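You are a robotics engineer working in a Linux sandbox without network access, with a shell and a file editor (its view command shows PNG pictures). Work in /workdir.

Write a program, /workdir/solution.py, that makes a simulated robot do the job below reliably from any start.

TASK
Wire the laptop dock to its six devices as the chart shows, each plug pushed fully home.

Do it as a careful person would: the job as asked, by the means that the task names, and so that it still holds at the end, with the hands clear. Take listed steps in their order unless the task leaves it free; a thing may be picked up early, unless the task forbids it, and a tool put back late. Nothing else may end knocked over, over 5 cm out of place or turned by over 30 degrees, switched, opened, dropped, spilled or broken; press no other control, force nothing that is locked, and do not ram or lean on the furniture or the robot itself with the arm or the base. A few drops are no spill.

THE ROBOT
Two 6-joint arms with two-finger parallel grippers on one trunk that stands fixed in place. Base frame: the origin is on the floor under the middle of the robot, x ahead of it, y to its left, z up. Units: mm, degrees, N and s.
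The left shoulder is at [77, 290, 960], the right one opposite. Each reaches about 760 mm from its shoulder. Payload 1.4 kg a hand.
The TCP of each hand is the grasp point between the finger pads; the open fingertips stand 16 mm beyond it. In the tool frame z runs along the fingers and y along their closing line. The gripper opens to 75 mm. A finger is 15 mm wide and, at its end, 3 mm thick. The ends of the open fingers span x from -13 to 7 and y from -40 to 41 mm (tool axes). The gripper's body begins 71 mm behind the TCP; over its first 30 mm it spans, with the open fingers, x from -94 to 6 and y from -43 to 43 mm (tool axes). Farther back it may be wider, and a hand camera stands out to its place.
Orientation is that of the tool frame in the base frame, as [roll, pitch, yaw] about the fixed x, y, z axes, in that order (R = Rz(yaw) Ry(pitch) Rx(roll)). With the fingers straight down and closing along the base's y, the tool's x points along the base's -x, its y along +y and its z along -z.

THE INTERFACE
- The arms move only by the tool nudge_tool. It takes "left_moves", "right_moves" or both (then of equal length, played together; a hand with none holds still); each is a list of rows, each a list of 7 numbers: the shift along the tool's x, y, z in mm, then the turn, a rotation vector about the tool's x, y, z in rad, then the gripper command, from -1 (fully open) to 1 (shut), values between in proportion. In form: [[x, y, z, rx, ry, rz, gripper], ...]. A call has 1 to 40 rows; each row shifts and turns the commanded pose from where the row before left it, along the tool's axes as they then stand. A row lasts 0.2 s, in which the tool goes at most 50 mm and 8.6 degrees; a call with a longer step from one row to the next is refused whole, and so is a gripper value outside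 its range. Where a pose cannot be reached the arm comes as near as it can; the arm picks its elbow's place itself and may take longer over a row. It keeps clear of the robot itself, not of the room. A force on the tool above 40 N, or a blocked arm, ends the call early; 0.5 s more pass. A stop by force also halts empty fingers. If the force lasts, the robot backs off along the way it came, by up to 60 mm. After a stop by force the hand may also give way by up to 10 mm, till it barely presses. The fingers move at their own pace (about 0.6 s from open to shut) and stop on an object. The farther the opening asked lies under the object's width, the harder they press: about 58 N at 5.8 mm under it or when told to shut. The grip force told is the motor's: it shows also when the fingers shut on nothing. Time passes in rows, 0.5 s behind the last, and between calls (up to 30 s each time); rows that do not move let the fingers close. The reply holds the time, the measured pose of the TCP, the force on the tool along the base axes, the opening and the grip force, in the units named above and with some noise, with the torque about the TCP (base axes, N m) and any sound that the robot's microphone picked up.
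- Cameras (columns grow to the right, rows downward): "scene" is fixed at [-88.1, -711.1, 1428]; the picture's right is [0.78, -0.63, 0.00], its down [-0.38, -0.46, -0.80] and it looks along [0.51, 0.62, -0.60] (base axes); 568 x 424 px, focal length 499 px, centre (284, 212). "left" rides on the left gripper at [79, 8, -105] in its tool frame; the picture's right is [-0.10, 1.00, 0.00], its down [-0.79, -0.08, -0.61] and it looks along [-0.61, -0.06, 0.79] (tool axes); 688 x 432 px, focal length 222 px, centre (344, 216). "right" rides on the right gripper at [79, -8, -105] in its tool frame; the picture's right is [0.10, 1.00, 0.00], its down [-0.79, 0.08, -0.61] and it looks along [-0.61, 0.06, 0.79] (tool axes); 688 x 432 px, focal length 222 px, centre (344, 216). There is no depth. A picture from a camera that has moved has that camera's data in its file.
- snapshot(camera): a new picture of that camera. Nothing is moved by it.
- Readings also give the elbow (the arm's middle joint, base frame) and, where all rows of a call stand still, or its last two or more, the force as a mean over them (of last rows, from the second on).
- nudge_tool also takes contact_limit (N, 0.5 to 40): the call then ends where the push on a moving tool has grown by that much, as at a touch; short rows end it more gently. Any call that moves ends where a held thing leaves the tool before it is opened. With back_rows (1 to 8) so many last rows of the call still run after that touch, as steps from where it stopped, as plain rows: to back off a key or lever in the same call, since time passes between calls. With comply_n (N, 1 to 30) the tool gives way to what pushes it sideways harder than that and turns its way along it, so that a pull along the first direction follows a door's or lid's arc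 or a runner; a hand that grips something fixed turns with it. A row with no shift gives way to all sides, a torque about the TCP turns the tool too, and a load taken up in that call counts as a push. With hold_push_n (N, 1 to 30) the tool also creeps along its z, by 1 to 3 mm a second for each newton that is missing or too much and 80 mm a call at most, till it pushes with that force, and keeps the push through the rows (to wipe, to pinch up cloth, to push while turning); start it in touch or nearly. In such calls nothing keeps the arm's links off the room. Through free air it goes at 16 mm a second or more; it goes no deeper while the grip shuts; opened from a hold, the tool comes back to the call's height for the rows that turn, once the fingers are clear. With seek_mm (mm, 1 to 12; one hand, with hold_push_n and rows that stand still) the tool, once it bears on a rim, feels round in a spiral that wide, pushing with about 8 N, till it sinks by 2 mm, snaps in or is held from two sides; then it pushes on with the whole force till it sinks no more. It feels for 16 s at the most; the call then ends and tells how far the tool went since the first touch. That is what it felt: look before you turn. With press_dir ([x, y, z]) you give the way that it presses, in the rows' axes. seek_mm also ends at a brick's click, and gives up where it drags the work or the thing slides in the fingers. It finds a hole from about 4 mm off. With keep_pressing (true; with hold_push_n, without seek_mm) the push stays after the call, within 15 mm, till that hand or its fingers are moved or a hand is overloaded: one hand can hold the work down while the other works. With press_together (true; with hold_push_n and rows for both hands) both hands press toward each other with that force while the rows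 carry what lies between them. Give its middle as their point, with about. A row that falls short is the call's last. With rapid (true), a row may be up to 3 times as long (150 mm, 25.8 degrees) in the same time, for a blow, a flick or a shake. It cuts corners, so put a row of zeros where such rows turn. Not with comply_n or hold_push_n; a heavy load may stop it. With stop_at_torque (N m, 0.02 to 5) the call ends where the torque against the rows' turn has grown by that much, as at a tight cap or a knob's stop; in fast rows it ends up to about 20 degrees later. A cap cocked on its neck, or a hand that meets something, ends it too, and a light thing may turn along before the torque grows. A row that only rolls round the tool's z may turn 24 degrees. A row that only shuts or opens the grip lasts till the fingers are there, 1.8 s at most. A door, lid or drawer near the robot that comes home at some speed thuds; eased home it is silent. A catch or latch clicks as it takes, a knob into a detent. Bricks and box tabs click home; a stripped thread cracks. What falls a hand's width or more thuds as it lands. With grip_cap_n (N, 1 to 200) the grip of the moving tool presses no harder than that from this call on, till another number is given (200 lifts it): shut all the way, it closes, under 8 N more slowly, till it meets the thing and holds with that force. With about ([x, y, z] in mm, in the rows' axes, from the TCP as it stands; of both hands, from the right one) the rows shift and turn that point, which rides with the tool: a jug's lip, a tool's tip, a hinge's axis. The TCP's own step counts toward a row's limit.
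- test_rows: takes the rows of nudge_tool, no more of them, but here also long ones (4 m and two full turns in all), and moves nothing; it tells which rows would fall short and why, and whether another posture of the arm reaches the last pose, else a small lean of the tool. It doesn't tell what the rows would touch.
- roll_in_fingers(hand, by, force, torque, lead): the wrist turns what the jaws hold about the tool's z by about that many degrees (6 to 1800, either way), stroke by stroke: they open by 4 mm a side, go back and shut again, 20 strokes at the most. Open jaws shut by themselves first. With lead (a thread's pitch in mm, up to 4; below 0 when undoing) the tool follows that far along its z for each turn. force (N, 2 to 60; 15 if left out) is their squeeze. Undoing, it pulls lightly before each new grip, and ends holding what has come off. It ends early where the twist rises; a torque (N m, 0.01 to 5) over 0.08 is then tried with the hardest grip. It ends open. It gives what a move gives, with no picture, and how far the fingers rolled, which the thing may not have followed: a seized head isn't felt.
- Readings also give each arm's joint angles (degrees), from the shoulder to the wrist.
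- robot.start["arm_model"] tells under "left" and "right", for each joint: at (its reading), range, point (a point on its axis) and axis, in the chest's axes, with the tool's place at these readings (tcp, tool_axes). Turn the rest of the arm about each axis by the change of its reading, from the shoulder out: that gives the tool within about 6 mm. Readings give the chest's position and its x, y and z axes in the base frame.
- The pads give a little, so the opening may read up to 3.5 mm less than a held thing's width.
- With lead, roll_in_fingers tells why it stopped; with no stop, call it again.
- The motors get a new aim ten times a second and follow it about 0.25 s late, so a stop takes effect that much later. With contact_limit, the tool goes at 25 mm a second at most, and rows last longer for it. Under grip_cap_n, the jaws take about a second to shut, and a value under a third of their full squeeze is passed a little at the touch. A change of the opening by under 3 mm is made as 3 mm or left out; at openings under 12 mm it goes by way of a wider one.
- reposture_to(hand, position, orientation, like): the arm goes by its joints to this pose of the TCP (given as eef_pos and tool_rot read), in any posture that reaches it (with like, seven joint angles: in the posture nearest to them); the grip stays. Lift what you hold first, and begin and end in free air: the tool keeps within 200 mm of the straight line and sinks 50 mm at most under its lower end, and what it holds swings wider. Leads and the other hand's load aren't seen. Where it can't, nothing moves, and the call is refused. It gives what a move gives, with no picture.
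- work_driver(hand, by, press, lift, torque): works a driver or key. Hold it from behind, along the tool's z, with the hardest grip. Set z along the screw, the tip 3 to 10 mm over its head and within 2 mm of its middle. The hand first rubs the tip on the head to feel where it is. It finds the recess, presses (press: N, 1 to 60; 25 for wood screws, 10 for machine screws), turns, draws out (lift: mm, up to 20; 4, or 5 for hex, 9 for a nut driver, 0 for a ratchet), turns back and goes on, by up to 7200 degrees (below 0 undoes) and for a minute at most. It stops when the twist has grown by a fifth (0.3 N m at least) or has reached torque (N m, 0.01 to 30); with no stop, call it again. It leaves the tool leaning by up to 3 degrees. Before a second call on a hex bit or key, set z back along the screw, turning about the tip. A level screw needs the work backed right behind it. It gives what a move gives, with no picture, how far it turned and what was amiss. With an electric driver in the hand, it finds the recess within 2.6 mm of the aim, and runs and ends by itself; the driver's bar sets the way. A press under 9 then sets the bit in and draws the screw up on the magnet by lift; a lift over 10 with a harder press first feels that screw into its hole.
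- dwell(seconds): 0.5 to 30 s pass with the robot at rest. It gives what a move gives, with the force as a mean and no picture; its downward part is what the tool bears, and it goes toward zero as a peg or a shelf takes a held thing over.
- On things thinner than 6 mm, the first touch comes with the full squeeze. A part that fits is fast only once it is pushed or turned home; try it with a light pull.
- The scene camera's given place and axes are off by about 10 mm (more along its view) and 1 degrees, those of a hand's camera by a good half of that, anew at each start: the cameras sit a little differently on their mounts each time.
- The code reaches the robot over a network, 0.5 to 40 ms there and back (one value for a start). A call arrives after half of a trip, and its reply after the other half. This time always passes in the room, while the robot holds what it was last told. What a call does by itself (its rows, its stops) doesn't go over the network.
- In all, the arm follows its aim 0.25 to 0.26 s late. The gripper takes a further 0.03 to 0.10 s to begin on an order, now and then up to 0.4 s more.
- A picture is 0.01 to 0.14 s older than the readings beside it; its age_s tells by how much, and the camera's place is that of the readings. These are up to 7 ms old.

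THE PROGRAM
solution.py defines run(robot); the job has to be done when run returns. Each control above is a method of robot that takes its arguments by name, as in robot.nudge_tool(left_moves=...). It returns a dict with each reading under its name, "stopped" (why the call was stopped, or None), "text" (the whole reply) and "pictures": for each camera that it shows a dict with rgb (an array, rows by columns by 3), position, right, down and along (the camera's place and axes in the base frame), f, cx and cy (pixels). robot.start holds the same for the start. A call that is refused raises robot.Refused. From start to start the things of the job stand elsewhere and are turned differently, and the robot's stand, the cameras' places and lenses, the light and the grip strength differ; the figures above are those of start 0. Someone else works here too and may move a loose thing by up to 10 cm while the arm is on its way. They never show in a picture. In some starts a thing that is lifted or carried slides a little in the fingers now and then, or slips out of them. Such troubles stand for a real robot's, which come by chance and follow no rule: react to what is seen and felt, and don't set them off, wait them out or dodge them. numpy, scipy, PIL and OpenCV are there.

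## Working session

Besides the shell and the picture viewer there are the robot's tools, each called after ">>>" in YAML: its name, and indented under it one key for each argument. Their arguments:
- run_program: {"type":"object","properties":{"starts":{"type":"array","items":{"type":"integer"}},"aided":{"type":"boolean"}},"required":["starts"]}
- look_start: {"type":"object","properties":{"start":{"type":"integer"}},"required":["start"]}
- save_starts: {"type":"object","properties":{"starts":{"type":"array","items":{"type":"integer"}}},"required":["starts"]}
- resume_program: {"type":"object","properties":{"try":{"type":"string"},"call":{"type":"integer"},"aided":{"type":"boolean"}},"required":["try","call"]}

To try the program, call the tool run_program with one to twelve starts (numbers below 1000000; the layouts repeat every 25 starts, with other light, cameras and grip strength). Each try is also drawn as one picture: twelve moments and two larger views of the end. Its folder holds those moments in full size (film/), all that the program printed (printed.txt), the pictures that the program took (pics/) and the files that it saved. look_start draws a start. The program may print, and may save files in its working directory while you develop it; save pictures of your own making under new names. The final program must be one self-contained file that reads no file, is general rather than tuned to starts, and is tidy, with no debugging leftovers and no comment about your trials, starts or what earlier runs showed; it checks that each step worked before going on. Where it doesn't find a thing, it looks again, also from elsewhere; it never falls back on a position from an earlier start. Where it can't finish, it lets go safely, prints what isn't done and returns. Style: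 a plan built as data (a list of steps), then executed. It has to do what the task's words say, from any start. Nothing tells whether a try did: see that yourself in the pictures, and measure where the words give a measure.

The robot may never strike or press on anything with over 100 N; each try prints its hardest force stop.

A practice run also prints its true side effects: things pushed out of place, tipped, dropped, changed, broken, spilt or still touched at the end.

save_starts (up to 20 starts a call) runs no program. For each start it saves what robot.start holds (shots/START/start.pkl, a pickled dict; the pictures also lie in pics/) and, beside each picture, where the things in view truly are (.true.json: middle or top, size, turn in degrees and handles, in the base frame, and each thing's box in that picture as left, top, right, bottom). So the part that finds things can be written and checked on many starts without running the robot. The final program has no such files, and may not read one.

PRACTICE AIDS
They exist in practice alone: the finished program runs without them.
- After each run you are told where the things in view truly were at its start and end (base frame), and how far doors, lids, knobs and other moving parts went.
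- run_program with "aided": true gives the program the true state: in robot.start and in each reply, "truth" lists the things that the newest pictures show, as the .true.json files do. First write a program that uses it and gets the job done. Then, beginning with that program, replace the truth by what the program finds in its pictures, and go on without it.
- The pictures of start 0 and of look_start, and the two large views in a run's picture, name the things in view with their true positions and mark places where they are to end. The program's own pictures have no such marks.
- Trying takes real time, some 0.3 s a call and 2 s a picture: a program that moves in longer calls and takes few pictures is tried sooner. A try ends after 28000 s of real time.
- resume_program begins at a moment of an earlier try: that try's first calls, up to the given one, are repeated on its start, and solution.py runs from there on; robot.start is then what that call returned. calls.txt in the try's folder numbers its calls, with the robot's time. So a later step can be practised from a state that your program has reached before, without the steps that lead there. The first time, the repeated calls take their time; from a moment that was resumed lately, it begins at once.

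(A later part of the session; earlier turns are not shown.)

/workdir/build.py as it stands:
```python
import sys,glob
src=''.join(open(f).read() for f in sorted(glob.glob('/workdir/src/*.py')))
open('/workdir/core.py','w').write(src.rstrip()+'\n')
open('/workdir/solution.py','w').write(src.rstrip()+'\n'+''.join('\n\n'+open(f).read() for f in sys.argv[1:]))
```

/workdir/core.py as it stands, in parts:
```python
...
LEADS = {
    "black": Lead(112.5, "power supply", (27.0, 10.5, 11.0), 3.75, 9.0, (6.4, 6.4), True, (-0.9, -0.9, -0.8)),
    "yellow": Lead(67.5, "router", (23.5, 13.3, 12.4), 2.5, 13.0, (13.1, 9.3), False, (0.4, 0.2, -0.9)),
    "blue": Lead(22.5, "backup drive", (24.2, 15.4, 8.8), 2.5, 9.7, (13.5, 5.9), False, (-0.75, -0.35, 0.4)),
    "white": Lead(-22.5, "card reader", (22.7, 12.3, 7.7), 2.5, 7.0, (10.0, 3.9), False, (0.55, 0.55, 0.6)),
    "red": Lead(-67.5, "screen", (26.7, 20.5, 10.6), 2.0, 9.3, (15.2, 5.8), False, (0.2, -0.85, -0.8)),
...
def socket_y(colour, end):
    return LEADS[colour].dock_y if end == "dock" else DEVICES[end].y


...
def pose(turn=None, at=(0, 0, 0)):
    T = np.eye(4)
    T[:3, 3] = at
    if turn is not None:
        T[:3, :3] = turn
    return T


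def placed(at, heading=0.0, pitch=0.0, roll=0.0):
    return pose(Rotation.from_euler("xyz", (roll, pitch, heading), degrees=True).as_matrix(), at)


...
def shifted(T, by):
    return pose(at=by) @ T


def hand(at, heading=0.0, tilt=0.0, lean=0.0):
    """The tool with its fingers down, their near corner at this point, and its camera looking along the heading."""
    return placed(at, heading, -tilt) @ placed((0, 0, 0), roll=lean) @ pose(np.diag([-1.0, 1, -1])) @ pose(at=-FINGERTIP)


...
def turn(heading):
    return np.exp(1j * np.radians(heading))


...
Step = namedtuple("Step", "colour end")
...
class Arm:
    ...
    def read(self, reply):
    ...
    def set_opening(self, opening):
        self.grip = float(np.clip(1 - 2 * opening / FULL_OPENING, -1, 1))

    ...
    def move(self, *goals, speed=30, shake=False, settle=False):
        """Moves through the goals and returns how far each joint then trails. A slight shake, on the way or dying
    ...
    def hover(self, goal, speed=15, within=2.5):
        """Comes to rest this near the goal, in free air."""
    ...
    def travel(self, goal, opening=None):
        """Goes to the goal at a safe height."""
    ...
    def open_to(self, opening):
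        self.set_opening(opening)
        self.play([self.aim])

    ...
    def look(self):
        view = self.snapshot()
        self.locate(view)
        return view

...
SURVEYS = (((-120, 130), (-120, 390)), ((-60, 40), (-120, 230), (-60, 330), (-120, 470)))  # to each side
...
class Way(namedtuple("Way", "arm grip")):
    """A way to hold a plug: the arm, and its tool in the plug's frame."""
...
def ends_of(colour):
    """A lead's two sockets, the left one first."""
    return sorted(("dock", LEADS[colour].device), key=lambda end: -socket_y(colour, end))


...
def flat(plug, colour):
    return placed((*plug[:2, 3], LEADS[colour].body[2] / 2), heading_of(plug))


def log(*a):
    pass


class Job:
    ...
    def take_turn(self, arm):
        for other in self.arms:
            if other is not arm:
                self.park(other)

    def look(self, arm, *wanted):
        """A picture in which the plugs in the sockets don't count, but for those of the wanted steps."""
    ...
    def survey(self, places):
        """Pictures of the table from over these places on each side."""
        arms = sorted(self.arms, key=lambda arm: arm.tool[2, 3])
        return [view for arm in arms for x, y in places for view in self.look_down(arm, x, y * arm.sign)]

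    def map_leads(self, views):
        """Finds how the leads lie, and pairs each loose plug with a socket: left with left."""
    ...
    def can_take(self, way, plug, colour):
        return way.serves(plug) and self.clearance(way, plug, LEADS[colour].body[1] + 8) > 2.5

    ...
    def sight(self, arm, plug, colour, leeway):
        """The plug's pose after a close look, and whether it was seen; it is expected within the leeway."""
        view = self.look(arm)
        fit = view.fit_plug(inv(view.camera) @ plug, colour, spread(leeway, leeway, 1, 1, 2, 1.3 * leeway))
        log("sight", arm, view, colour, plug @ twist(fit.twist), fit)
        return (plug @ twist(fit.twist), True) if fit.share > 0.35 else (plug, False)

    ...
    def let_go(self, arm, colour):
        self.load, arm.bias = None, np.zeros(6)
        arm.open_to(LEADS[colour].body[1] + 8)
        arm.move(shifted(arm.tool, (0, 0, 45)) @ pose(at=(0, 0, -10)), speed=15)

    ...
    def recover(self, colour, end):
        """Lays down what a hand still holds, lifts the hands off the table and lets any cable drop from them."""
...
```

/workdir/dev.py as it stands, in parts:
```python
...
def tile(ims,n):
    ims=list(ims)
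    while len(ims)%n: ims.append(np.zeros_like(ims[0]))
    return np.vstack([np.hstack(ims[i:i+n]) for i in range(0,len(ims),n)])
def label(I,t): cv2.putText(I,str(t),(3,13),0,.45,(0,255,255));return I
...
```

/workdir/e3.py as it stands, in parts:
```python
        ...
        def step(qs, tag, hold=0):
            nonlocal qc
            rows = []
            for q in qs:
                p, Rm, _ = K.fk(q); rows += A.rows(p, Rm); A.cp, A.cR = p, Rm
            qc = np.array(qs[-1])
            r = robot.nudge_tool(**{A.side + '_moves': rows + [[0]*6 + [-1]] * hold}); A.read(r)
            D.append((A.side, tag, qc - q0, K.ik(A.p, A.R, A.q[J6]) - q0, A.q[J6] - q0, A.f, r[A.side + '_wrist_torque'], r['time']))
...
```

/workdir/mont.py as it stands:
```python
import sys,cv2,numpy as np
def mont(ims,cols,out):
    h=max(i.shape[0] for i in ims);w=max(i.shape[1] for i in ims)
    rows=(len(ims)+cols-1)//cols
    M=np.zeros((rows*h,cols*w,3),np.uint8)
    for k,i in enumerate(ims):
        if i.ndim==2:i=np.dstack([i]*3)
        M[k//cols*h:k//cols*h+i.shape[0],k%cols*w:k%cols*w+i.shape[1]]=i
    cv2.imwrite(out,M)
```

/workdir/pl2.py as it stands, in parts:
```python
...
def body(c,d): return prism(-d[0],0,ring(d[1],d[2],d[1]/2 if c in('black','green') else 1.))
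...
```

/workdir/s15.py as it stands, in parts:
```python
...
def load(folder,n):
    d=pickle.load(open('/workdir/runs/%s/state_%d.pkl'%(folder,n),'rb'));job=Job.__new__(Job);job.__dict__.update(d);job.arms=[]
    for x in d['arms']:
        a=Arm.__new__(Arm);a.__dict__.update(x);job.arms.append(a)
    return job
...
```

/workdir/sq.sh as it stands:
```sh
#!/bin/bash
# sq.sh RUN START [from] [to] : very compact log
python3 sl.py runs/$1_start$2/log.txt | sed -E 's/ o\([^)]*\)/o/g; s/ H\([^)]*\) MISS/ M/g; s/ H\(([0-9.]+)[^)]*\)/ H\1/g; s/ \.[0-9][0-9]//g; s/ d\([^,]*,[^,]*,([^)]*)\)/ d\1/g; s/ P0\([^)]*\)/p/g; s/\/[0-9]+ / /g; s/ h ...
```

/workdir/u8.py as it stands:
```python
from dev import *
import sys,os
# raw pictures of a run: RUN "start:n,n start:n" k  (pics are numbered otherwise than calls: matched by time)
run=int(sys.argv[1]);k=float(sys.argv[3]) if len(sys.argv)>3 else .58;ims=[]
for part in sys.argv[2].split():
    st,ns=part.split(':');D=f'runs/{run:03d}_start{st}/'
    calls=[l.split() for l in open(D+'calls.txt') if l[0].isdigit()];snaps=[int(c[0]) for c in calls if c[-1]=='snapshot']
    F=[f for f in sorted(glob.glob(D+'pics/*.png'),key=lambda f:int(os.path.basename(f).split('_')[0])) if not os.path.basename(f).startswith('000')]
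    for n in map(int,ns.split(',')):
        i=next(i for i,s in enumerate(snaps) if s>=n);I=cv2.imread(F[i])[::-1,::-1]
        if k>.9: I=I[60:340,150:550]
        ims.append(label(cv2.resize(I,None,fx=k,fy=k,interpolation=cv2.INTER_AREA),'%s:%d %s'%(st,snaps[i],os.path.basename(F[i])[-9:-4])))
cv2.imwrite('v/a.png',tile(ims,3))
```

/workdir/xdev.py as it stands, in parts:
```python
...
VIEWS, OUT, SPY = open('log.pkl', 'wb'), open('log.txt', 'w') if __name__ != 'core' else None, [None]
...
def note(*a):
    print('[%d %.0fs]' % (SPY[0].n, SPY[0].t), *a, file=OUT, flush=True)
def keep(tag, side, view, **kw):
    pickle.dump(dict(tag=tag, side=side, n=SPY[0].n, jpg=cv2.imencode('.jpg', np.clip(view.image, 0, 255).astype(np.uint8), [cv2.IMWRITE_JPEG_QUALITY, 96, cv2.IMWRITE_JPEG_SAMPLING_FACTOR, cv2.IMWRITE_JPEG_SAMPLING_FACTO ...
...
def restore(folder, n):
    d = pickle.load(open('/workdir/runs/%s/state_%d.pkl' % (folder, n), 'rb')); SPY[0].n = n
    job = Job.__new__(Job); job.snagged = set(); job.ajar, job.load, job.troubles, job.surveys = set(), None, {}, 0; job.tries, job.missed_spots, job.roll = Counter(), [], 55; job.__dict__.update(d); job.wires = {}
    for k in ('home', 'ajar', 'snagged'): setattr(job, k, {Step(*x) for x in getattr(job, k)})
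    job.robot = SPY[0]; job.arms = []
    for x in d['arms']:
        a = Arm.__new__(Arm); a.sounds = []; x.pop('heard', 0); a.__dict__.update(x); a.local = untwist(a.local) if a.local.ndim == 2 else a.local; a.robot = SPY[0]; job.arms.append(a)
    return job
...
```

```bash
cd /workdir && ./sq.sh 031 44 1 99 260; grep -n "limit" runs/031_start{44,27,29}/log.txt | cut -c1-260
```

```text
 S4 PLAN bla>d blu>d yel>V gre>d yel>d whi>d blu>V whi>V bla>V red>V red>d gre>V
[32 39s] black dock: @(-131,-32,-78) L sc1.1 hi0.0 d0.4 s-0.50 v-88 H0.75o P13(-3.3) !snap P22(1.4) G(0.71 -0.) S4
[67 87s] blue dock: @(-76,30,-90) L sc1.3 hi0.0 d0.3 s-0.70 v-68 H0.87oo P13(-6.1) !snap P22(-2.2) G(0.74 -0.3) S4
[103 137s] yellow router: @(-56,-68,84) N sc1.0 hi0.0 ASIDE(-100,16,0) d0.5 s-0.10 S4
[130 174s] yellow router: @(-92,17,18) L sc1.3 hi0.0 d-0.1 s-0.30 v-74 H0.91oooo P13(-9.4) !snap P22(-3.1) G(0.84 -0.) S4
[166 224s] green speaker: @(-56,-374,-82) R sc1.3 hi0.0 d0.1 s-1.10 v-62 H1.00oo P13(-3.8) !snap P22(0.9) G(0.87 -0.2) S4
[201 273s] white dock: @(-35,-5,-68) N sc1.1 hi1.0 <rake [ 1.5 -0.3  0.6] [-2.7 -1.2  3.2]> S4
[226 311s] green dock: @(-150,-41,88) R sc1.2 hi0.9 DRAG(-130,-243 by 12,-74 c1.35) CAB(2.10) S4
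[251 347s] white card reader: @(-145,-189,-81) R sc0.9 hi0.1 d4.3 d1.9 s-0.80 v-92 H1.00oo P13(-4.6)p P22(-2.1) !snapB P29(-0.) G(0.73 0.6) S4
[296 409s] green dock: @(-160,-117,86) R sc1.2 hi0.0 d1.8 s-1.10 v-98 H1.00oooooo P13(-4.9) !snap P22(0.3) G(0.59 -0.9) G(0.67 -0.8) G(0.73 -1.1) S4
[341 468s] white dock: @(-7,4,-36) N sc1.1 hi1.0 DRAG(-60,47 by -110,-35 c1.89) CAB(2.10) S4
[366 510s] blue backup drive: @(-84,267,73) R sc1.3 hi0.0 d2.1 s-0.30 v-71 H0.94oooo P13(-4.8) !snap P22(-1.) G(0.59 -0.2) S4 S12
[431 590s] white dock: @(-97,12,-34) R sc0.4 hi1.0 <stuck the white plug doesn't lie as it seemed to> S4
[449 612s] yellow dock: @(-156,-54,-95) L sc1.2 hi0.0 d1.9 s-2.20 <stuck the yellow plug lies on its side> S4
[474 644s] red screen: @(-206,38,-106) N sc1.3 hi0.0 ASIDE(-70,-46,-45) d3. s-0.40 S4
[501 682s] red screen: @(-72,-46,-60) R sc1.2 hi0.0 d1.6 s-0.30 v-110 H0.86oo P13(-3.9)p !snap P22(0.6) G(0.85 0.2) S4
[539 734s] black power supply: @(-222,184,87) N sc0.7 hi0.0 ASIDE(-100,244,45) d3.5 d3.4 d3.6 <stuck the fingers didn't close on the black plug alone> S4
[575 783s] black power supply: @(-222,192,88) N sc0.6 hi0.0 DRAG(-223,137 by 36,-18 c0.36) CAB(1.60) S4
[600 819s] yellow dock: @(-146,-54,-98) L sc0.9 hi1.0 d3. !F 58 N > !pop G(0.85 -0.3) G(0.75 -0.4) G(0.15 -7.7) G(0.14 -7.7) G(0.16 -8.) G(0.57 -0.7) G(0.79 -0.6) G(0.59 0.2) G(0.88 -0.) G(0.89 -0.6) S4
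[681 941s] white card reader: @(-52,-79,-58) R sc0.9 hi1.0 DRAG(-69,-24 by -115,4 c1.34) CAB(1.90) S4
[704 976s] yellow dock: @(-68,170,36) R sc1.1 hi1.0 DRAG(-151,194 by 56,100 c1.73) CAB(1.90) S4
[727 1011s] yellow dock: @(-38,145,-40) R sc1.1 hi0.0 d4.3 d1.1 s-0.30 v-55 H0.83o P13(-10.5)p Moooo P13(-7.6) P22(-7.4) !snap P29(-1.5) G(0.79 -0.1) S4
[775 1079s] black power supply: @(-204,166,83) N sc0.8 hi0.0 ASIDE(-90,322,60) d1.4 s-0.50 S4
[802 1117s] white card reader: @(-151,-80,-74) R sc1.3 hi0.5 d4. d1.9 s-0.80 v-95 H1.00o P13(-3.5)p Mo P13(-6.4)p H0.38 Moooo P13(-6.4)p Moo P13(-6.)p P22(-6.3) !B P29(-9.4) G(0.00 0.2) G(0.02 0.8) G(0.00 0.) <stuck the white plug didn't snap into the card rea
[865 1202s] white card reader: G(0.02 0.4) G(0.14 -8.) G(0.02 -1.5) @(-8,-185,-22) R sc1.0 hi0.0 DRAG(-57,-83 by -51,103 c0.53) CAB(0.00) <stuck the fingers didn't close on the white cable alone> S4
[897 1241s] white card reader: G(0.02 0.9) G(0.16 -8.) G(0.00 -0.) @(-7,-184,-18) R sc1.1 hi0.0 d-0.2 s-0.60 v-44 H0.50ooooo P13(-5.)p P22(-5.2) !B P29(-7.4) G(0.68 -5.8) G(0.72 -5.8) G(0.71 -5.9) <stuck the white plug didn't snap into the card reader>
[938 1289s] white card reader: G(0.44 -3.2) G(0.60 -5.7) G(0.71 -5.8) P22(-2.4) !snapB P29(1.1) G(0.74 0.6) S4
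[971 1322s] white dock: @(-67,18,-22) R sc0.7 hi1.0 d0.3 s0.90 d-0. s1.00 d0.1 s1.00 <stuck the fingers didn't close on the white plug alone> S4
[1015 1375s] white dock: @(-55,-89,-58) R sc0.7 hi0.0 <stuck the white plug doesn't lie as it seemed to> S4
[1035 1400s] black power supply: @(-88,335,55) L sc1.0 hi0.0 d-0.1 s-0.50 v-72 H0.79o P13(-6.2)p !snap P22(-1.2) G(0.88 0.2) S4
[1069 1445s] white dock: @(-54,-84,-54) R sc0.7 hi0.0 DRAG(-82,-20 by -65,-38 c0.32) CAB(0.00) <stuck the fingers didn't close on the white cable alone> S4
[1092 1476s] white dock: @(-68,12,-24) R sc0.7 hi1.0 d0.3 s0.70 v-65 H0.43oooooo P13(-3.1)p Moooooo P13(-1.6)p Mooooo P13(0.8)p Mo P13(1.9)p Mooooo P13(1.4)p Moo P13(1.3)p Mooo P13(2.2)p H0.00 Mooo P13(2.6)p M <stuck the white plug doesn't find its hole> S4
[1183 1647s] white dock: @(-47,-31,-20) R sc1.1 hi0.0 d0.3 s0.70 v-58 H0.22 H0.25oooooo <stuck something keeps the white plug off its socket> S4
[1225 1709s] white dock: @(-42,-23,-2) R sc0.8 hi0.0 d0.3 s-5.30 <stuck the white plug lies on its side> S4
[1252 1740s] white dock: @(-40,-25,-6) R sc0.9 hi0.0 DRAG(-123,-16 by -36,-66 c0.57) CAB(2.90) S4
[1278 1776s] white dock: @(-101,-72,10) R sc1.2 hi0.0 !F 40 N > S4
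[1304 1806s] white dock: @(-101,-72,8) R sc1.1 hi0.0 DRAG(-155,-70 by 8,39 c1.47) CAB(2.50) S4
[1329 1838s] red dock: @(-137,33,71) R sc1.3 hi0.0 d1.2 s-0.40 v-90 H0.96oo P13(-5.7)p P22(-4.4) !snapB P29(-0.2) G(1.00 -0.) G(0.85 -0.3) G(0.84 -0.8) G(0.78 -0.7) G(0.83 -0.7) G(0.85 0.1) G(0.59 -1.2) G(0.58 -0.8) G(0.58 -1.1) G(0.93 -0.2) G(0.81 -0.5) G(0.6
[1400 1919s] end
runs/031_start44/log.txt:275:[608 832s]    ! ['stopped in row 1 (left hand): the force on the tool passed its limit at 58 N (the readings are from after the stop); the commanded pose is now the measured one']
runs/031_start44/log.txt:653:[1286 1787s]    ! ['stopped in row 7 (right hand): the force on the tool passed its limit at 40 N (the readings are from after the stop); the commanded pose is now the measured one']
runs/031_start44/log.txt:654:[1288 1789s] stuck stopped in row 7 (right hand): the force on the tool passed its limit at 40 N (the readings are from after the stop); the commanded pose is now the measured one
runs/031_start27/log.txt:196:[372 511s]    ! ['stopped in row 1 (left hand): the force on the tool passed its limit at 40 N (the readings are from after the stop); the commanded pose is now the measured one']
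runs/031_start27/log.txt:202:[381 521s]    ! ['stopped in row 1 (left hand): the force on the tool passed its limit at 40 N (the readings are from after the stop); the commanded pose is now the measured one']
runs/031_start29/log.txt:233:[415 588s]    ! ['stopped in row 1 (right hand): the force on the tool passed its limit at 40 N (the readings are from after the stop); the commanded pose is now the measured one']
```

```bash
cd /workdir && python3 u8.py 31 "47:500,518,530,598,612,817 25:640,652,668" 0.55
```

```text
(no output)
```

View /workdir/v/a.png

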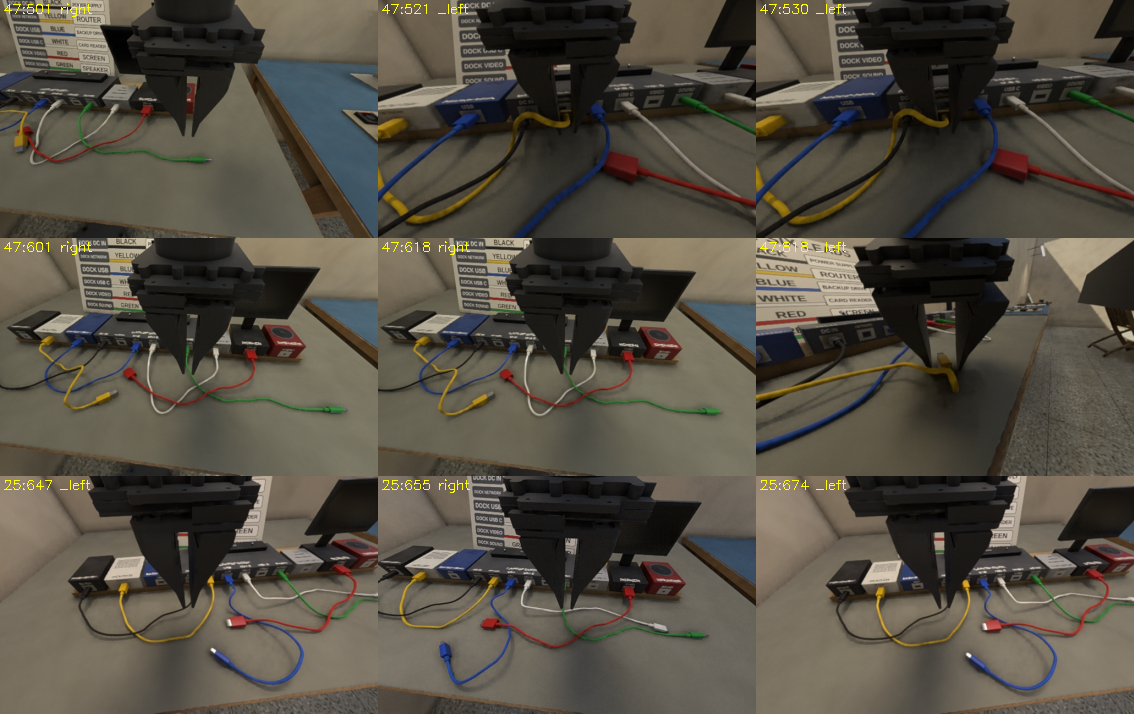

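```bash
cd /workdir && python3 - <<'E'
import json,glob
f=sorted(glob.glob('shots/*/pics/*scene.true.json'))[0]
t=json.load(open(f));t=t.get('things',t) if isinstance(t,dict) else t
for x in t:
    if 'yellow' in x['name']: print(x)
E
grep -v hover runs/031_start47/log.txt | awk -F'[][ ]' '$2>=509 && $2<=545' | cut -c1-190 | head -40
python3 - <<'E'
from dev import *
import os
def pic(run,st,n):
    D=f'runs/{run:03d}_start{st}/'
    calls=[l.split() for l in open(D+'calls.txt') if l[0].isdigit()];snaps=[int(c[0]) for c in calls if c[-1]=='snapshot']
    F=[f for f in sorted(glob.glob(D+'pics/*.png'),key=lambda f:int(os.path.basename(f).split('_')[0])) if not os.path.basename(f).startswith('000')]
    i=next(i for i,s in enumerate(snaps) if s>=n);return snaps[i],cv2.imread(F[i])[::-1,::-1]
ims=[]
for st,n in ((47,512),(47,515),(47,517),(47,521),(47,530),(47,607),(47,611),(25,662),(25,666)):
    k,I=pic(31,st,n);ims.append(label(cv2.resize(I[130:330,220:470],None,fx=1.5,fy=1.5,interpolation=cv2.INTER_CUBIC),'%d:%d'%(st,k)))
cv2.imwrite('v/a.png',tile(ims,3))
E
```

```text
{'name': 'yellow lead', 'centre': [457.0, -241.0, 744.0], 'corners': [[410.0, -398.0, 746.0], [504.0, -85.0, 746.0], [504.0, -85.0, 746.0], [410.0, -398.0, 746.0]], 'top_z': 746.0, 'box': [308, 228, 388, 335]}
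{'name': 'yellow plug', 'centre': [511.0, -61.0, 746.0], 'size': [14.0, 12.0, 37.0], 'yaw': -17.0, 'tilt': 90, 'foot_top_z': [740.0, 752.0], 'box': [299, 216, 310, 229]}
{'name': 'yellow plug', 'centre': [403.0, -422.0, 746.0], 'size': [14.0, 12.0, 37.0], 'yaw': 164.0, 'tilt': 90, 'foot_top_z': [740.0, 752.0], 'box': [387, 334, 406, 356]}
[509 729s] survey ['0.85', '0.85', '0.86', '0.84']
[509 729s] plan yel>d red>d gre>V bla>V
[509 729s] === STEP yellow dock
[509 729s] connect yellow dock (-127.0 -21.8 6.2 | r0.0 p0.0 y-148.7) left (-25.5 0.0 -6.2 | r0.0 p-21.0 y0.0) 0.79 1.00
[512 737s] sight yellow (-132.7 -24.1 6.6 | r-0.1 p0.3 y-156.1) share 0.57/40 d [ 6.1 -1.   0.4 -0.1  0.3 -7.4] board 0.00/0 [ 0. -0.  0. -0.  0.  0.] open 32.9 
[514 740s] sight yellow (-132.8 -23.3 6.5 | r-0.2 p0.4 y-154.4) share 0.37/26 d [-0.3 -0.8 -0.1 -0.1  0.1  1.7] board 0.00/0 [ 0. -0. -0.  0.  0. -0.] open 26.0 
[515 743s] down [-1.   2.1  0.3] [-0.6  0.3  2.2]
[516 743s] sight yellow (-132.9 -23.1 6.6 | r-0.3 p0.3 y-154.1) share 0.34/24 d [ 0.  -0.2  0.1 -0.1 -0.1  0.4] board 0.00/0 [ 0. -0. -0.  0.  0.  0.] open 26.0 
[517 744s] shut 0.00
[517 744s] via [-86.7  36.2 -52. ]
[521 754s] hand yellow (-20.8 64.4 33.2 | r-0.1 p0.1 y-0.6) share 0.71/10 d [ 0.7 -0.1  3.8  0.   0.1 -0. ] board 0.81/167 [ 0.6  0.8  0.9  0.1  0.2 -0.2] open 13.3 
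[522 756s] offer [0. 0.] [ 1.9 -2.6  2.2] [6. 0. 0.]
[523 758s] offer [0. 0.] [ 1.7 -1.3 -0.2] [ 5.9  2.5 -2.2]
[524 760s] offer [0. 0.] [ 1.7  0.2 -2. ] [ 5.7  3.8 -2. ]
[525 762s] offer [0. 0.] [ 1.5  1.  -2.7] [ 5.7  3.5 -0. ]
[526 763s] offer [0. 0.] [ 1.4  1.8 -1.3] [5.5 2.5 2.5]
[527 765s] offer [0. 0.] [1.4 1.2 0.3] [5.4 0.7 3.8]
[528 768s] lean 13 [-10.8  68.8  30.6   0.1   0.7  -0.1] [-0.5  0.5  1.8]
[529 769s] lean 0 [-18.2  70.5  26.2   0.5   1.9  -0.6] [ 1.8 -1.5 -1.1]
[530 769s] hand yellow (-18.7 71.3 26.7 | r0.5 p1.8 y-0.5) share 0.85/11 d [-0.1 -0.2 -0.   0.  -0.  -0. ] board 0.82/164 [-0.3  0.4 -0.4  0.1  0.  -0.1] open 13.3 
[530 769s] missed [1.4 1.2 0.3] [-0.1 -0.2 -0. ]
[531 772s] offer [-0.2 -0.2] [ 0.8 -0.3  1.6] [ 4.  -0.4  3.5]
[532 773s] offer [-0.2 -0.2] [1.9 0.5 2.3] [ 4.8 -0.4  1.7]
[533 775s] offer [-0.2 -0.2] [1.8 0.7 1.7] [ 5.9 -1.2 -0.8]
[534 776s] offer [-0.2 -0.2] [ 0.9 -0.9 -2.1] [ 5.8 -2.2 -2.8]
[535 778s] offer [-0.2 -0.2] [ 0.9 -1.  -2.4] [ 4.9 -1.5 -0.9]
[536 779s] offer [-0.2 -0.2] [ 1.  -1.2 -3. ] [ 4.9 -0.8  1.2]
[537 782s] lean 13 [-11.7  66.2  26.    0.1   0.8  -0.2] [-1.4 -0.6  0.8]
[538 783s] lean 0 [-19.4  69.3  20.9   0.5   2.   -0.6] [ 2.7 -3.  -1. ]
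[539 783s] hand yellow (-19.6 69.2 20.9 | r0.5 p2.0 y-0.5) share 0.83/10 d [ 0.  -0.1  0.1 -0.  -0.   0. ] board 0.88/166 [-0.1  0.3 -0.1  0.1 -0.  -0.1] open 13.0 
[539 783s] missed [ 1.  -1.2 -3. ] [ 0.  -0.1  0.1]
[540 786s] offer [-0.2  0. ] [ 0.3  1.6 -2.4] [5.  0.2 3.7]
[541 788s] offer [-0.2  0. ] [ 0.   0.3 -1.4] [ 4.3 -1.6  6.1]
[542 791s] offer [-0.2  0. ] [0.3 0.7 0. ] [ 4.  -2.1  7.5]
[543 793s] offer [-0.2  0. ] [0.4 0.2 0.7] [ 4.3 -3.1  7.5]
[544 795s] offer [-0.2  0. ] [ 0.3 -1.4  1.9] [ 4.4 -3.6  6.8]
[545 796s] offer [-0.2  0. ] [ 0.7 -0.8  1.2] [ 4.3 -2.5  4.9]
```

View /workdir/v/a.png

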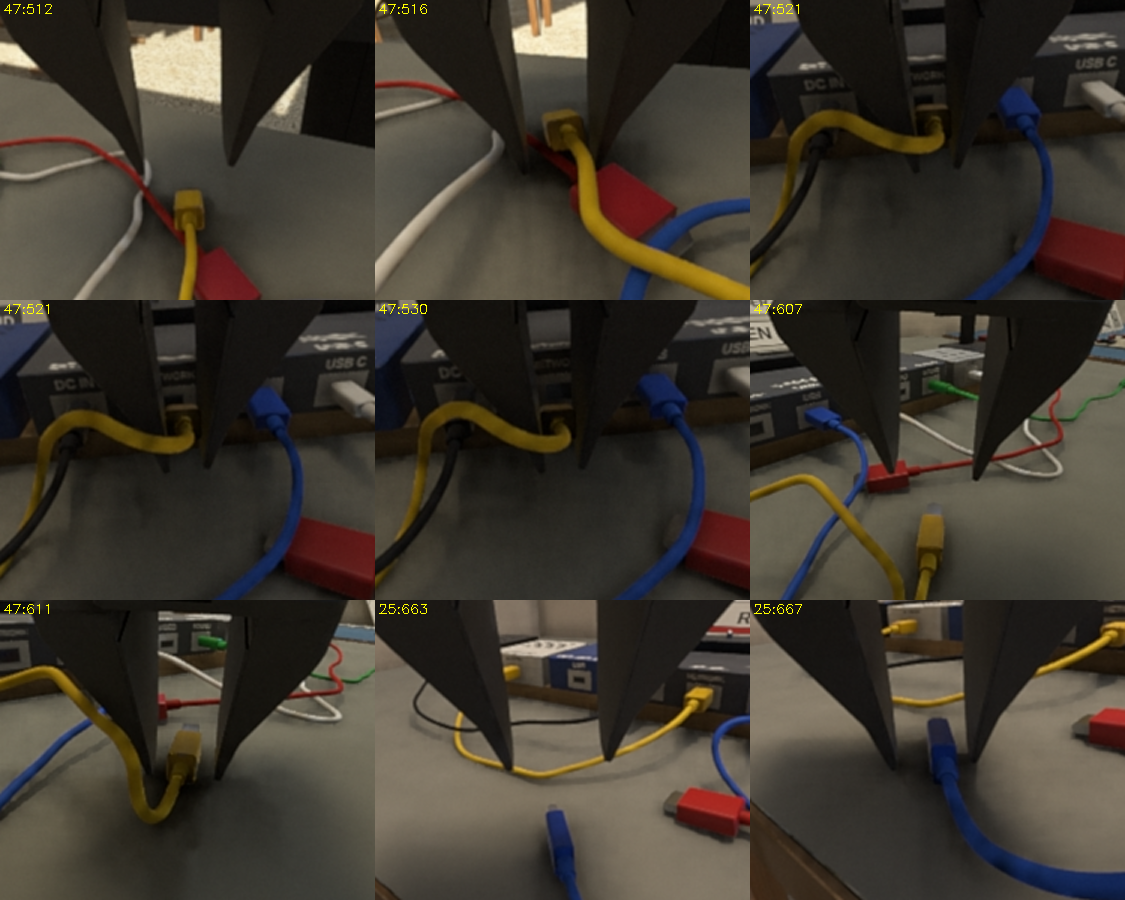

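```bash
cd /workdir && cp -r src src_031 && cat > e20.py <<'E'
CASE = ('031_start47', 604, Step('yellow', 'dock'))
def state(job, arm, colour, tag):
    v = job.look(arm); keep('x', arm.side, v)
    T = SPY[0].__dict__.get('truth'); T = [t for t in (T.get('things') if isinstance(T, dict) else T) or [] if t['name'] == colour + ' plug' and t['centre'][2] < 765]
    note('STATE', tag, [(t['centre'], t['foot_top_z'], t['yaw'], t['tilt']) for t in T])
def grab(job, step):
    job.map_leads(job.survey(SURVEYS[0])); score, plug = job.loose[step]; colour = step.colour
    length, width, height = LEADS[colour].body
    far = 1j * socket_y(colour, [e for e in ends_of(colour) if e != step.end][0]) - length - 12
    ways = [Way(arm, hand((2 - length, 0, -height / 2), 0, 25)) for arm in job.arms[::-1]]
    way = next(w for w in ways if job.can_take(w, plug, colour))
    old = LEADS[colour]; LEADS[colour] = old._replace(round=True)
    chk = job.check_hold; job.check_hold = lambda *a: None
    try: held = take_any(job, way, plug, colour)
    finally: LEADS[colour] = old
    return way, held, plug, far
def take_any(self, way, plug, colour):
    arm, (_, width, height) = way.arm, LEADS[colour].body
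    self.take_turn(arm)
    arm.travel(shifted(plug @ way.grip, (0, 0, 50)), opening=width + 20)
    plug, seen = self.sight(arm, plug, colour, 5)
    arm.set_opening(width + 13)
    arm.hover(shifted(flat(plug, colour) @ way.grip, (0, 0, height + 9)), within=3)
    plug, _ = self.sight(arm, plug, colour, 2)
    tool = flat(plug, colour) @ way.grip
    arm.move(shifted(tool, (0, 0, height + 3)), shifted(tool, (0, 0, -6)), speed=4, shake=True)
    arm.open_to(0); note('SHUT', arm.opening - width)
    return inv(way.grip)
def stretch(job, arm, held, colour, far, bearing, yaw, roll, z):
    length = LEADS[colour].body[0]
    for d in (290, 305, 315, 325, 335, 345, 355):
        tail = far + d * turn(bearing)
        P = placed((tail.real, tail.imag, z), bearing + yaw, 0, roll) @ pose(at=(length, 0, 0))
        arm.move(P @ inv(held), speed=15, settle=True)
        lag = (P @ inv(held))[:3, 3] - arm.tool[:3, 3]; lag = (lag[:2] @ (1, 1j) / turn(bearing)).real
        note('stretch', d, round(lag, 1), arm.force)
        if lag > 5: break
    state(job, arm, colour, 'taut')
    return d
def experiment(robot):
    job = restore(*CASE[:2]); step = CASE[2]; colour = step.colour; length, width, height = LEADS[colour].body
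    for arm in job.arms: arm.read(robot.start)
    for yaw, roll, z in ((0, 0, 25), (0, 55, 30), (60, 55, 40), (60, -55, 40)):
        try:
            way, held, plug, far = grab(job, step); arm = way.arm
            if arm.opening > width - 1.6: note('FLAT'); job.let_go(arm, colour); break
            arm.move(shifted(arm.tool, (0, 0, 25)), speed=10)
            bearing = -112
            d = stretch(job, arm, held, colour, far, bearing, yaw, roll, z)
            tail = far + (d - 30) * turn(bearing)
            P = placed((tail.real, tail.imag, 9 + abs(roll) / 12), bearing + yaw + 20, 0, roll) @ pose(at=(length, 0, 0))
            arm.move(shifted(P, (0, 0, 20)) @ inv(held), P @ inv(held), speed=10)
            state(job, arm, colour, 'down')
            arm.open_to(width + 8)
            state(job, arm, colour, 'open')
            arm.move(arm.tool @ pose(at=(0, 0, -35)), shifted(flat(P, colour) @ way.grip, (0, 0, 80)), speed=12)
            state(job, arm, colour, 'after %s' % ((yaw, roll),))
        except Stuck as e:
            note('stuck', e); job.recover(*step)
E
python3 build.py xdev.py e20.py
```

```text
(no output)
```

>>> resume_program:
  try: "031_start47"
  call: 604
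  aided: true

```text
start 47: the program ran to its end; ended at 971 s after 60 calls; force stops 0; side effects: none; picture: runs/032_start47/film.png
truly, at the start (base frame, mm): black lead middle [324.0, 163.0, 743.0]; black plug middle [369.0, 344.0, 745.0], turned -14.0 degrees; black plug middle [279.0, -17.0, 745.0], turned 166.0 degrees; yellow lead middle [419.0, -290.0, 743.0]; yellow plug middle [420.0, -102.0, 746.0], turned -4.0 degrees; yellow plug middle [422.0, -479.0, 746.0], turned -179.0 degrees; blue lead middle [385.0, 156.0, 744.0]; blue plug middle [404.0, 340.0, 744.0], turned -7.0 degrees; blue plug middle [369.0, -29.0, 744.0], turned 173.0 degrees; white lead middle [403.0, -361.0, 744.0]; white plug middle [433.0, -180.0, 744.0], turned -11.0 degrees; white plug middle [382.0, -546.0, 744.0], turned 173.0 degrees; red lead middle [362.0, 66.0, 743.0]; red plug middle [420.0, 242.0, 745.0], turned -14.0 degrees; red plug middle [303.0, -111.0, 745.0], turned 162.0 degrees; green lead middle [338.0, -393.0, 743.0]
truly, at the end (base frame, mm): black lead middle [345.0, 150.0, 750.0]; black plug middle [446.0, 32.0, 771.0], turned -90.0 degrees; yellow lead middle [356.0, 50.0, 763.0]; yellow plug middle [449.0, 191.0, 771.0], turned -88.0 degrees; yellow plug middle [310.0, -112.0, 750.0], turned -170.0 degrees; blue lead middle [359.0, 45.0, 756.0]; blue plug middle [447.0, -58.0, 771.0], turned -90.0 degrees; white lead middle [356.0, -178.0, 755.0]; white plug middle [446.0, -103.0, 771.0], turned -87.0 degrees; white plug middle [447.0, -265.0, 771.0], turned -89.0 degrees; red lead middle [348.0, -227.0, 756.0]; red plug middle [377.0, -59.0, 747.0], turned -37.0 degrees; red plug middle [446.0, -350.0, 771.0], turned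 -90.0 degrees; green lead middle [349.0, -313.0, 749.0]; green plug middle [449.0, -193.0, 771.0], turned -90.0 degrees; green plug middle [335.0, -498.0, 745.0], turned -175.0 degrees
```

```bash
cd /workdir; grep -v "hover\|sight" runs/032_start47/log.txt | cut -c1-200; cat > y1.py <<'E'
from dev import *
import sys,os
# all pictures of a run's log tagged x: RUN_DIR
f=open('runs/'+sys.argv[1]+'/log.pkl','rb');ims=[]
while 1:
    try:d=pickle.load(f)
    except EOFError:break
    if d['tag']=='x':
        I=cv2.imdecode(d['jpg'],1)[::-1,::-1,::-1]
        ims.append(label(cv2.resize(np.ascontiguousarray(I[110:432,130:560]),None,fx=.66,fy=.66,interpolation=cv2.INTER_AREA),str(d['n'])))
cv2.imwrite('v/a.png',tile(ims[:20],4))
E
python3 y1.py 032_start47
```

```text
[618 900s] survey ['0.87', '0.83', '0.87', '0.84']
[627 914s] SHUT -2.1000000000000014
[629 919s] stretch 290 0.4 [-1.4 -0.1  0.4]
[630 922s] stretch 305 0.5 [-2.5 -1.2  0.3]
[631 925s] stretch 315 -0.2 [0.4 0.7 0.6]
[632 928s] stretch 325 1.3 [ 1.5  1.2 -1. ]
[633 932s] stretch 335 1.9 [ 1.  -0.  -0.1]
[634 934s] stretch 345 6.2 [ 1.7  0.9 -0.1]
[635 934s] STATE taut [([293.0, -135.0, 759.0], [746.0, 772.0], 125.0, 74)]
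[637 936s] STATE down [([305.0, -116.0, 749.0], [738.0, 759.0], 129.0, 81)]
[639 938s] STATE open [([306.0, -114.0, 749.0], [740.0, 757.0], -167.0, 90)]
[641 940s] STATE after (0, 0) [([310.0, -113.0, 750.0], [737.0, 763.0], -178.0, 78)]
[655 956s] survey ['0.86', '0.84', '0.88', '0.84']
[662 968s] SHUT 4.399999999999999
[662 968s] FLAT
[664 971s] end
```

View /workdir/v/a.png

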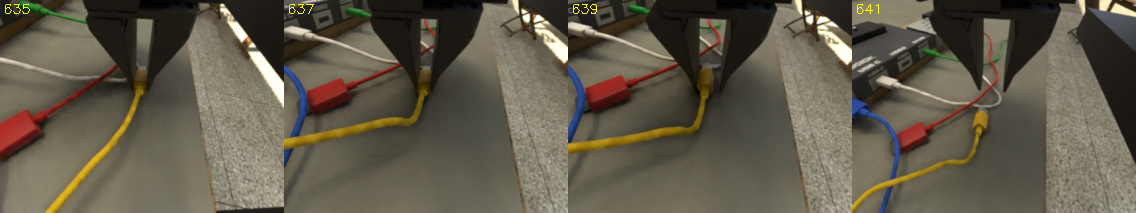

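```bash
cd /workdir && for x in "44 600 612" "44 1278 1289" "27 368 384" "29 408 418"; do set -- $x; echo "== $1"; awk -F'[][ ]' -v a=$2 -v b=$3 '$2>=a && $2<=b' runs/031_start$1/log.txt | grep -v "survey\|plan" | sed -E 's/ board.*open/ open/' | cut -c1-150 | tail -11; done; python3 u8.py 31 "44:603,607,609,1281,1284,1105" 1
```

```text
== 44
[600 819s] === STEP yellow dock
[600 819s] connect yellow dock (-146.3 -53.6 6.2 | r0.0 p0.0 y-98.0) left (-21.5 0.0 -6.2 | r0.0 p-30.0 y0.0) 0.98 1.00
[603 826s] sight yellow (-148.1 -56.1 6.6 | r0.2 p0.3 y-96.9) share 0.77/54 d [ 2.7 -1.4  0.4  0.2  0.3  1.1] open 32.9 
[604 829s] hover [1.3 0.3 0.8] [ 0.   0.   0.  -0.  -0.1 -0. ]
[605 829s] sight yellow (-148.7 -55.9 6.7 | r0.2 p0.4 y-96.8) share 0.66/46 d [-0.1 -0.6  0.1  0.1  0.1  0.1] open 25.9 
[606 831s] down [2.  1.5 3. ] [-1.4  2.9  3.1]
[607 831s] sight yellow (-148.5 -57.4 8.5 | r0.3 p1.0 y-97.0) share 0.63/44 d [ 1.4  0.4  1.8  0.1  0.6 -0.2] open 25.9 
[608 832s]    ! ['stopped in row 1 (left hand): the force on the tool passed its limit at 58 N (the readings are from after the stop); the commanded p
[610 834s] shut 1.10
== 44
[1278 1776s] === STEP white dock
[1278 1776s] connect white dock (-101.4 -72.3 3.9 | r0.0 p0.0 y10.0) right (-20.7 0.0 -3.8 | r0.0 p-30.0 y0.0) 1.22 0.00
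[1283 1783s] sight white (-102.2 -71.8 3.8 | r-0.1 p0.4 y-1.4) share 0.43/25 d [ -0.7   0.7  -0.1  -0.    0.4 -11.4] open 32.5 
[1284 1786s] hover [-0.7 -0.8 -0.7] [ 0. -0. -0. -0.  0.  0.]
[1285 1786s] sight white (-101.8 -73.3 3.4 | r-0.1 p-0.0 y-0.7) share 0.80/47 d [ 0.4 -1.5 -0.4 -0.  -0.5  0.7] open 25.5 
[1286 1787s]    ! ['stopped in row 7 (right hand): the force on the tool passed its limit at 40 N (the readings are from after the stop); the commande
[1288 1789s] stuck stopped in row 7 (right hand): the force on the tool passed its limit at 40 N (the readings are from after the stop); the commanded
== 27
[370 510s] down [1.8 3.7 2.8] [-0.1  0.9  4.5]
[371 510s] sight black (-210.9 27.6 6.4 | r-0.3 p-1.2 y-96.7) share 0.83/50 d [ 0.4 -0.1  0.3 -0.2 -0.6 -0. ] open 23.4 
[372 511s]    ! ['stopped in row 1 (left hand): the force on the tool passed its limit at 40 N (the readings are from after the stop); the commanded p
[374 514s] shut 1.00
[377 518s] hover [ 0.3 -0.5  0.3] [-0.  -0.   0.  -0.1 -0.1 -0.1]
[378 518s] sight black (-208.3 28.6 5.1 | r-0.5 p-1.4 y-96.6) share 1.00/68 d [-1.3  2.5 -1.2 -0.2 -0.2  0.1] open 17.8 
[379 520s] down [1.8 0.7 0.2] [-1.1  1.5  3.6]
[380 520s] sight black (-208.4 28.5 4.5 | r-0.6 p-1.8 y-96.8) share 0.81/55 d [ 0.1 -0.  -0.6 -0.2 -0.4 -0.2] open 17.8 
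[381 521s]    ! ['stopped in row 1 (left hand): the force on the tool passed its limit at 40 N (the readings are from after the stop); the commanded p
[383 523s] shut 0.30
[383 523s] via [-116.3   83.3  -34.3]
== 29
[410 582s] sight red (-121.2 22.7 4.8 | r-0.2 p0.4 y-51.3) share 1.00/86 d [ 0.   0.3 -0.5 -0.2  0.4  0.7] open 40.6 
[411 585s] hover [0.  0.  0.7] [ 0.   0.   0.  -0.   0.1 -0. ]
[412 585s] sight red (-120.8 22.3 4.5 | r-0.3 p1.0 y-51.4) share 0.97/83 d [ 0.6 -0.  -0.2 -0.1  0.5 -0.1] open 33.6 
[413 587s] down [-1.7  2.9  1.6] [0.6 3.5 3.7]
[414 587s] sight red (-121.0 22.7 4.8 | r-0.3 p1.4 y-51.6) share 0.94/81 d [-0.4  0.1  0.3  0.   0.4 -0.2] open 33.6 
[415 588s]    ! ['stopped in row 1 (right hand): the force on the tool passed its limit at 40 N (the readings are from after the stop); the commanded 
[417 590s] shut 0.50
[417 590s] via [ -84.7 -167.4  -18.2]
```

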